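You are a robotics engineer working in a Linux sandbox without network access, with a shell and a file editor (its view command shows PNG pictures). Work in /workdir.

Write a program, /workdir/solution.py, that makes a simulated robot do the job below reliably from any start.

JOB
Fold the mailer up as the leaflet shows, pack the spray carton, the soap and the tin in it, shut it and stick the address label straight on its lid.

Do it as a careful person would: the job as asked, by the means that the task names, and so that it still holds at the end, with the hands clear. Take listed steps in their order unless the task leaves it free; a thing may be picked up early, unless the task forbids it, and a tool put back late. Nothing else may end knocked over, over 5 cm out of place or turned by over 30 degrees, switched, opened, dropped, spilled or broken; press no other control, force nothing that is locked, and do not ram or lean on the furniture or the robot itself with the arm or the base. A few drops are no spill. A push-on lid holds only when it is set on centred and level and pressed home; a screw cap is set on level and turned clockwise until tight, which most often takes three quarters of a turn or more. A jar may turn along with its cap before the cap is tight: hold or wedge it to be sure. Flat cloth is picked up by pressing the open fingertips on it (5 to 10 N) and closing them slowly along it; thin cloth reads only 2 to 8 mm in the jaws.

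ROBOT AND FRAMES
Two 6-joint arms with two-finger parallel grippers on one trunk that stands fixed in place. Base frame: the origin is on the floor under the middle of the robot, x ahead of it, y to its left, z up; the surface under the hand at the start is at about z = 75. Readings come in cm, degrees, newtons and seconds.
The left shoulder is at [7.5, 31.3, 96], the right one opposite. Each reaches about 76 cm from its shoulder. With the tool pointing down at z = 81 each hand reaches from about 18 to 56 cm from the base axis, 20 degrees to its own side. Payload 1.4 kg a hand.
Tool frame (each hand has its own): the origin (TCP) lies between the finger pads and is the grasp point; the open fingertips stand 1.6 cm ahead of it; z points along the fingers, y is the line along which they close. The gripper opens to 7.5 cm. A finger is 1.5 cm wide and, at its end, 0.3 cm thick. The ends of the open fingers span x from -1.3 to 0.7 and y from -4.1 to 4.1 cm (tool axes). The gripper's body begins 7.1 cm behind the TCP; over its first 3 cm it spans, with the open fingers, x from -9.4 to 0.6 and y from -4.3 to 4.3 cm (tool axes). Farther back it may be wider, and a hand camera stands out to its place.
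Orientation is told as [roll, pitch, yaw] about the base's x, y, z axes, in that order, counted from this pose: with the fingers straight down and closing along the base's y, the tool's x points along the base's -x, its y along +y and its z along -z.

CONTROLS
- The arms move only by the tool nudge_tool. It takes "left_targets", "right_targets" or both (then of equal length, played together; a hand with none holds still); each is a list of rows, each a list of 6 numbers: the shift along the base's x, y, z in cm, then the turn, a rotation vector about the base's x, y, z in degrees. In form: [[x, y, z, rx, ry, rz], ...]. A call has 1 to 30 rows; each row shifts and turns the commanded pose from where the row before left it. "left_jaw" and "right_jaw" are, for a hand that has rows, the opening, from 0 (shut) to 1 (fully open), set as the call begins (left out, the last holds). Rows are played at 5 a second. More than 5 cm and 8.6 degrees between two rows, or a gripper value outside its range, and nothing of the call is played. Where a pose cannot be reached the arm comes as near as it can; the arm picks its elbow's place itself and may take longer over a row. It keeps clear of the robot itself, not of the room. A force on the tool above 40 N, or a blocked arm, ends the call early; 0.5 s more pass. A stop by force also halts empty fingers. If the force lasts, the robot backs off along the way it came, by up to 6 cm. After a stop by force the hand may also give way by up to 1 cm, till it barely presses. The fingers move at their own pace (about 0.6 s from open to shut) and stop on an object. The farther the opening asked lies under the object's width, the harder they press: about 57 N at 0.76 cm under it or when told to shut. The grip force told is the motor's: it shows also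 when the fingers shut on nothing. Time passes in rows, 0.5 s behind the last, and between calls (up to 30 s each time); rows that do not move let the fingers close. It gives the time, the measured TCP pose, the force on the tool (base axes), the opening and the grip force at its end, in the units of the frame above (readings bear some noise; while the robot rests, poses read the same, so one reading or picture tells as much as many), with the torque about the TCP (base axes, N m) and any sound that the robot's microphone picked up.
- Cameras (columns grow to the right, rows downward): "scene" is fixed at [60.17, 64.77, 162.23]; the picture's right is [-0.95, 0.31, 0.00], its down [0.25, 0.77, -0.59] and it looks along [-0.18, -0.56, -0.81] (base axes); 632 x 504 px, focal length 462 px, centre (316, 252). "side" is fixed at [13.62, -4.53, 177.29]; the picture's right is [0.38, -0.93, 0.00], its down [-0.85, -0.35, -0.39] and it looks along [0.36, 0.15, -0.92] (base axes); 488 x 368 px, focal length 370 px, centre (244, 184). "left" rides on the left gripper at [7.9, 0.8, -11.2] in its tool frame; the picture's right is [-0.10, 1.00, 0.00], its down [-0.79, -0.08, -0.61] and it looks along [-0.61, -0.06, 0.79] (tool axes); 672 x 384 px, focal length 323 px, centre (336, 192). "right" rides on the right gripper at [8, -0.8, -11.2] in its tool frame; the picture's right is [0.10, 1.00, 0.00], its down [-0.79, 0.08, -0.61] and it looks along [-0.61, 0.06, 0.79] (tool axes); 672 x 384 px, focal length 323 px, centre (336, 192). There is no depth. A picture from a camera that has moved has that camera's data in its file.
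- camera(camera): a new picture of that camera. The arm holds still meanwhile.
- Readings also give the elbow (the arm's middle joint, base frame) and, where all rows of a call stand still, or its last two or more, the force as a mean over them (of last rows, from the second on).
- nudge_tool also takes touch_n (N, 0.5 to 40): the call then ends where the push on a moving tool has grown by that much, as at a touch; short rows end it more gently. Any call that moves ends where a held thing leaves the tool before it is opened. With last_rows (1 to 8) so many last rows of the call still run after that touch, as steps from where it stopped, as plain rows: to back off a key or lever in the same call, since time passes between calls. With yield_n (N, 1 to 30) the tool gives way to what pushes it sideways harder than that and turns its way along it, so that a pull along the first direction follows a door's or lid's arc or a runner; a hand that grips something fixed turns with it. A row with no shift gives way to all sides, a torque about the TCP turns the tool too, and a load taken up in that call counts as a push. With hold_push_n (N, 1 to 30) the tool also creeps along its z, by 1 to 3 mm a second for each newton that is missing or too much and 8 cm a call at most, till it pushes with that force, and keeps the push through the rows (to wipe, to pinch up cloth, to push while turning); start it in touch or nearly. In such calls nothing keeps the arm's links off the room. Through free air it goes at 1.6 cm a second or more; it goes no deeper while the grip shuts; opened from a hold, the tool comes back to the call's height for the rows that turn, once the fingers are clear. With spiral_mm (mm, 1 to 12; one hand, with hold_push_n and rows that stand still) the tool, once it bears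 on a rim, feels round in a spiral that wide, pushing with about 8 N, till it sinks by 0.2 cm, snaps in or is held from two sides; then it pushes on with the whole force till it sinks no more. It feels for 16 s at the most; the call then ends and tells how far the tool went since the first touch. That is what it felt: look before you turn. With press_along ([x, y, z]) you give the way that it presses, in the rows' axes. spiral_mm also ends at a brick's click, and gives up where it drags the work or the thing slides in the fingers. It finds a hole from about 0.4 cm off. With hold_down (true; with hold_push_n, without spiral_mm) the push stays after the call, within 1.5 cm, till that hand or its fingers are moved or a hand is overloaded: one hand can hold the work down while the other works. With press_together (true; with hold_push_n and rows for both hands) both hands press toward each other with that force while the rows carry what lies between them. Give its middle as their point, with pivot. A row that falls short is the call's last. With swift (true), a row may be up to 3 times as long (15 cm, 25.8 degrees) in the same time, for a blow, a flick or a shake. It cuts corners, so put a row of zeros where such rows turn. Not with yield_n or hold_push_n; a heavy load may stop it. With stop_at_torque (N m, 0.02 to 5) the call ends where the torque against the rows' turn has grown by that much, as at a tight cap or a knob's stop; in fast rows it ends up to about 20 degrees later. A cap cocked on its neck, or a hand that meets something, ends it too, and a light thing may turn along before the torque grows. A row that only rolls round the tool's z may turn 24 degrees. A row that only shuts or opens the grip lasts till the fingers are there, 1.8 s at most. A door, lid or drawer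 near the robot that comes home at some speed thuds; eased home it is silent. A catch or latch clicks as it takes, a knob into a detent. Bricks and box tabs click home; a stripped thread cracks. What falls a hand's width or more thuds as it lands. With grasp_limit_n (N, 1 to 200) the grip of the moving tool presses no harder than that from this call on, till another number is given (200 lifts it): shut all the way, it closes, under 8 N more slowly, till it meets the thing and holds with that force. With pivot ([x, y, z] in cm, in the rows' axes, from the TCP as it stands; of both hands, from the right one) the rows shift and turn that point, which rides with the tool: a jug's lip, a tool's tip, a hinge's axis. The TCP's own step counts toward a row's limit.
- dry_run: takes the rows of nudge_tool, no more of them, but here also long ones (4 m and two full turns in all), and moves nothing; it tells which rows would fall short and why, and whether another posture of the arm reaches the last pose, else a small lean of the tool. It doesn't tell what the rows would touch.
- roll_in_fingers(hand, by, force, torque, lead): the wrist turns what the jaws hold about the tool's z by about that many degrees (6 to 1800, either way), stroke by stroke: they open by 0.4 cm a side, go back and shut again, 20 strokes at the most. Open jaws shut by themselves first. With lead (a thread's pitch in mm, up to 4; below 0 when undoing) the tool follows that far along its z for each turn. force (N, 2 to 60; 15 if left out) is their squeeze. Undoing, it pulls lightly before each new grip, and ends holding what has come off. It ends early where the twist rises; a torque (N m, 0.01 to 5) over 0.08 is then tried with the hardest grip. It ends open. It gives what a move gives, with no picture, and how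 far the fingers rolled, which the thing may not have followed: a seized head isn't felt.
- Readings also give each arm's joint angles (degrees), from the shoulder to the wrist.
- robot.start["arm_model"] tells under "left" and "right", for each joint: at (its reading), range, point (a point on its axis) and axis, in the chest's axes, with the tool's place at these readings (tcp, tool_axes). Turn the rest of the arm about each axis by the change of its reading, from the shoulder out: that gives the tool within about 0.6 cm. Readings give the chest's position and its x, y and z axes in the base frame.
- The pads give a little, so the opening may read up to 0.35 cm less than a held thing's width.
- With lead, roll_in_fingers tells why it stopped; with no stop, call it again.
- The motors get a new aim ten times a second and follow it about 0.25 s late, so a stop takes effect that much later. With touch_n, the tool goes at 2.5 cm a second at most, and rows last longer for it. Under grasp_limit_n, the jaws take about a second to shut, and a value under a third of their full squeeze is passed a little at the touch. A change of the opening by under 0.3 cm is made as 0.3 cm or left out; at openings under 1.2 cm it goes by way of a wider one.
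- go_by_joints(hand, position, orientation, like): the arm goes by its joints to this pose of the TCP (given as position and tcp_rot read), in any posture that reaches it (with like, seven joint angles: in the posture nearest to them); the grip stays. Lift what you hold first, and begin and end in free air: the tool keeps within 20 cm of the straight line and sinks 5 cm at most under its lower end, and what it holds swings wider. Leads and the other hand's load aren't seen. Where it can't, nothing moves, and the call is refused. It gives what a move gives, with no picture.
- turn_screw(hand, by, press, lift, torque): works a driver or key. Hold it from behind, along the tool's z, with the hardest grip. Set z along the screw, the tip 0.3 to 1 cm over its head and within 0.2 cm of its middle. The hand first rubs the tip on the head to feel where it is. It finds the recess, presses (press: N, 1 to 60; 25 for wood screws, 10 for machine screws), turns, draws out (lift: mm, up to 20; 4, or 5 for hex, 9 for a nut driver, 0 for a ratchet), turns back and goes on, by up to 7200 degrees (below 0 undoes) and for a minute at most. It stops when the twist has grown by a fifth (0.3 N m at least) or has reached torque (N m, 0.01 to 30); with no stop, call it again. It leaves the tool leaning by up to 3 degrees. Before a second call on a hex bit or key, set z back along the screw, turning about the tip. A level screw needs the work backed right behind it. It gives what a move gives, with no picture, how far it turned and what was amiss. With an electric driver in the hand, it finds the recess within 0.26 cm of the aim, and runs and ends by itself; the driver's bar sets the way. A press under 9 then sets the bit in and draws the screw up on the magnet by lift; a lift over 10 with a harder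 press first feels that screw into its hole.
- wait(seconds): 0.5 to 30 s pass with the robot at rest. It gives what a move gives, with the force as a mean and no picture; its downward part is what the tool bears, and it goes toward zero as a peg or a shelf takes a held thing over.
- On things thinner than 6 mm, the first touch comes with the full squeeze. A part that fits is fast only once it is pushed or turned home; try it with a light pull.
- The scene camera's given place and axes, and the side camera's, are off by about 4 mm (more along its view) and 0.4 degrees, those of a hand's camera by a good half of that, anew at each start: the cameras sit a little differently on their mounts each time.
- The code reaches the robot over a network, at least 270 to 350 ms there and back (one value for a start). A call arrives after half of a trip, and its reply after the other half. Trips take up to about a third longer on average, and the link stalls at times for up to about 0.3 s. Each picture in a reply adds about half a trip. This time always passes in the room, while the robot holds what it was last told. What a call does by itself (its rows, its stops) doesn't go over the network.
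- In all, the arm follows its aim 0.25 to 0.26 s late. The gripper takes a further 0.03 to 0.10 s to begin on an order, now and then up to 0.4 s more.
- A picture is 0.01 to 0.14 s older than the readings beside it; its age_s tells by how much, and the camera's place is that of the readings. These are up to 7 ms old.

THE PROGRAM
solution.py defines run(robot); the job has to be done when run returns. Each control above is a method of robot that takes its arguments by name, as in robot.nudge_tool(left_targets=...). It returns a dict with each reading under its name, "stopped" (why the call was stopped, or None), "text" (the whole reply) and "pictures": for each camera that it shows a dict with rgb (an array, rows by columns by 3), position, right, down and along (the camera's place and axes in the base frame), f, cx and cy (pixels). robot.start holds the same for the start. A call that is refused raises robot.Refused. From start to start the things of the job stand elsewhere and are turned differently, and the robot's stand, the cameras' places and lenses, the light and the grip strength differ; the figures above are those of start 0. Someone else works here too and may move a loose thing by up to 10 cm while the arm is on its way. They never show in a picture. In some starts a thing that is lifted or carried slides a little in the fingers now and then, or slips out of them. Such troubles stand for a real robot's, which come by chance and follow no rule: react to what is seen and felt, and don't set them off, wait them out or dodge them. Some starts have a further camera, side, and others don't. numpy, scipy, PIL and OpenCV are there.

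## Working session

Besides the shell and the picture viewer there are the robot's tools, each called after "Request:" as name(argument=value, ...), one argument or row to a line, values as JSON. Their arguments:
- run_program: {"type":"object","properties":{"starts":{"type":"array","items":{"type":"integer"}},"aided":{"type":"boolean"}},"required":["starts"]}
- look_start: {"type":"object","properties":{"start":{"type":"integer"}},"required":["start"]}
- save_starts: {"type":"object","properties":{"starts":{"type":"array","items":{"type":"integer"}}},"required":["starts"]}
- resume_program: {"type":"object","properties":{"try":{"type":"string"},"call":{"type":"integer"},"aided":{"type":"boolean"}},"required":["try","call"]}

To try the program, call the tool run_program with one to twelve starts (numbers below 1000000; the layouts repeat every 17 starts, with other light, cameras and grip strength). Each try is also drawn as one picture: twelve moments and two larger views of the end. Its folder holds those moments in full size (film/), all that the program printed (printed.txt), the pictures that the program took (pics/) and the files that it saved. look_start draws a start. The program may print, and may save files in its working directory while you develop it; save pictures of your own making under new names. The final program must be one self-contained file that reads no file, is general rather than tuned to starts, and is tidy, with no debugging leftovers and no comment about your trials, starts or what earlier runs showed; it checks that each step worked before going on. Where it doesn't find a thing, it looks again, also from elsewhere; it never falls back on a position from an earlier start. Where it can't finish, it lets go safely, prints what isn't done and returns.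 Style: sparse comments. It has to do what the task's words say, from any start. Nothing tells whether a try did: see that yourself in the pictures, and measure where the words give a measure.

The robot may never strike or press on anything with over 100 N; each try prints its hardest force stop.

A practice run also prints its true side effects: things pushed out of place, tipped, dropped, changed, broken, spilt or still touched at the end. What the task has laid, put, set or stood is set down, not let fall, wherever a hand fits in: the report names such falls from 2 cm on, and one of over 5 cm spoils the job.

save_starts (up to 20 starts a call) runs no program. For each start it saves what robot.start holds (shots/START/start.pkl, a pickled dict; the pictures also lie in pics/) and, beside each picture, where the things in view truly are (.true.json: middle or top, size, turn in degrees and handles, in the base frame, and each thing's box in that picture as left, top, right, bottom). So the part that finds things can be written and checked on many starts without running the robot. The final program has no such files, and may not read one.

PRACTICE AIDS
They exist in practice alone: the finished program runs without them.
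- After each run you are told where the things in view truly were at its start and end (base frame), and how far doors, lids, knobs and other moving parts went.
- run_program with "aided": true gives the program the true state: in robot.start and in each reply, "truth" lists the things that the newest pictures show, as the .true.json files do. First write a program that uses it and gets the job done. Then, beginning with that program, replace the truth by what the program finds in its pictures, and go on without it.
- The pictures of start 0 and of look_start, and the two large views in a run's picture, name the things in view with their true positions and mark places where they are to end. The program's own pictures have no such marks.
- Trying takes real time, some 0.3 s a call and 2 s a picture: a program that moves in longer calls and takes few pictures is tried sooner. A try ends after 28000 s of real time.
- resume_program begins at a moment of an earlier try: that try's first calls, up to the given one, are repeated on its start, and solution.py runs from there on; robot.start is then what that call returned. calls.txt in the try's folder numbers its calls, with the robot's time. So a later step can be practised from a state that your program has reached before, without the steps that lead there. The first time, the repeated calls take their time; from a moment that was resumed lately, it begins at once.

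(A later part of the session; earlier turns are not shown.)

View /tmp/a.png

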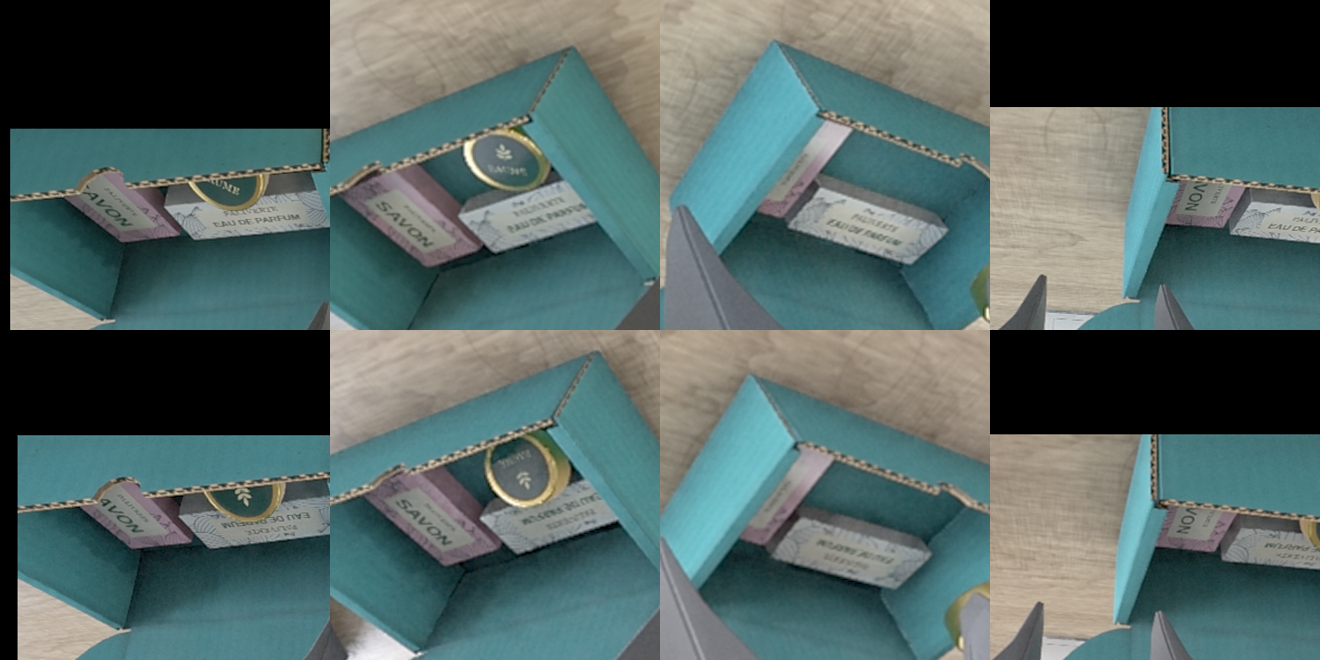

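```bash
cd /workdir; cat dev/src/e_pack.py
```

```text
# For each of the goods: where the hand lets go, its turn then, its lean, and how far behind the middle it grips.
STOWAGE={Carton:(vec(2.3,2.3,1.3),tool(-90,21,-10),10,0),Soap:(vec(-1.1,-5.35,1.25),tool(0,26,-13),26,.8),Tin:(vec(-1.8,2.6,.75),tool(0,20),20,0)}

class Packer(Folder):
    """Lays the goods in the open box."""
    def grasp(s,thing):
        """The pose across a thing that comes closest to the lean it is stowed with and leaves the hand room."""
        h,kind=HAND[thing.side],type(thing); out=heading(thing.origin()-vec(6,30*thing.side,0)); blocks=s.obstacles(kind)
        yaws=out+vec(0,-35,35,-70,70) if kind is Tin else thing['yaw']+vec(0,180); lean,behind=STOWAGE[kind][2:]
        options=[(.04*less+.05*extra+.003*abs(wrap(yaw-out)+20*(kind is Carton)),thing.origin()+rz(yaw)@vec(-behind,0,.45),spin(rz(out)@Y,-extra)@rz(yaw)@tool(0,lean-less))
                 for yaw in yaws for less in (0,8,16) for extra in (0,6,12,18)]
        best=(-9,)
        for cost,p,R in sorted(options,key=lambda option:option[0]):
            if 1.5-cost<best[0]: break
            room=s.rooms(h,[(at,R) for at in (p,p+5*Z,overlook(p,R)+TABLE*Z)],7.5,blocks).min()
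            best=max(best,(room-cost-3*(room<.1),p-TABLE*Z,R),key=lambda option:option[0])
        return best[1:]
    def holds(s,kind): return abs(s.gap(HAND[kind.side])-kind.size[1])<.7
    def pick(s,kind):
        h=HAND[kind.side]; thing=s.approach(kind,s.grasp,7.5); p,R=s.grasp(thing)
        s.go(h,(p+2.5*Z,R),p,step=1.2); s.grip(h,0,20); s.go(h,p+3.3*Z,step=1.2); s.adopt(s.mailer); s.carrier=h
        return s.holds(kind)
    def stow(s,kind):
        h,side=HAND[kind.side],kind.side; p,R=STOWAGE[kind][:2]; over=s.world(vec(p[0]-1,p[1],11.5)); s.emptied_at=None
        ways=[[s.world(vec(-2,v*side,z)) for z in (3.8,11.5)] for v in (20,25)]
        ways+=[[s.world(vec(7,28*side,3.8))]+ways[0]]+[way+[s.world(vec(-3,16*side,12))] for way in s.roundabout(h,over)]
        s.travel(h,over,s.axes@R,kind.size[1],s.obstacles(kind),ways,kind.size[0]/2+STOWAGE[kind][3])
        if not s.holds(kind): return False
        for _ in range(3):
            s.locate(); s.go(h,(p+vec(-.3,0,7),R),p+2*Z,step=2,free=True)
            if s.lag(h)[2]<1.5: s.go(h,p-.2*Z,step=.5,still=1); break
            s.go(h,p+vec(-.3,0,7),p+vec(-1,0,10),free=True)
        else: raise Failed(f'the {kind.name} would not go down into the box')
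        held=s.holds(kind); s.grip(h,kind.size[1]+.7); s.go(h,p+3*Z,p+vec(-.5,0,9),vec(-3,p[1]+3*side,13),step=2)
        return held
    def fell_in(s,kind):
        """Tell whether a thing that has slipped out of the fingers lies in the box."""
        h=HAND[kind.side]; area=Plan.around(s.origin,9)
        if s.emptied_at is not None and max(np.abs(s.emptied_at[:2])-(9,13))>0: return False
        for packed in set(GOODS)-set(s.things): area&=~Plan.around(s.world(STOWAGE[packed][0]),packed.size[0]/3+1)
        s.hover(h,s.aim(h)[0]*[1,1,0]+13*Z,(vec(-4,12*kind.side,13),tool(0,15)),(vec(-2,2*kind.side,11),tool(0,25)),jaw=7.5)
        return Plan(s.look(h,*s.fixed),kind.size[2]+.3).spot(kind,[area],TEAL)[0][1]>.55
    def pack(s,kind):
        s.swept,s.nearest=zone(s.origin,((-9,12,17),)),33
        for slack in (2,2,.5,.5,0):
            s.slide(kind,slack); packed=s.pick(kind) and (s.stow(kind) or s.fell_in(kind))
            s.carrier=None
            if packed: del s.things[kind]
            s.park(kind.side)
            if packed: return
            s.find(kind,s.look(*s.fixed,HAND[kind.side]),s.things[kind])
        raise Failed(f'the {kind.name} could not be packed')
```

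```bash
cd /workdir && cmp solution.py /tmp/sol_135.py && echo identical && python3 -m py_compile solution.py && echo compiles && wc -l solution.py && grep -nE "open\(|pickle|np\.load|imread|imwrite|\.save\(|truth" solution.py; grep -n "#" solution.py | head -60
```

```text
identical
compiles
2169 solution.py
1121:# What the work sweeps through, as (least u, greatest u, greatest |v|), at the height of the goods and of the feeder.
1774:# For each of the goods: where the hand lets go, its turn then, its lean, and how far behind the middle it grips.
```

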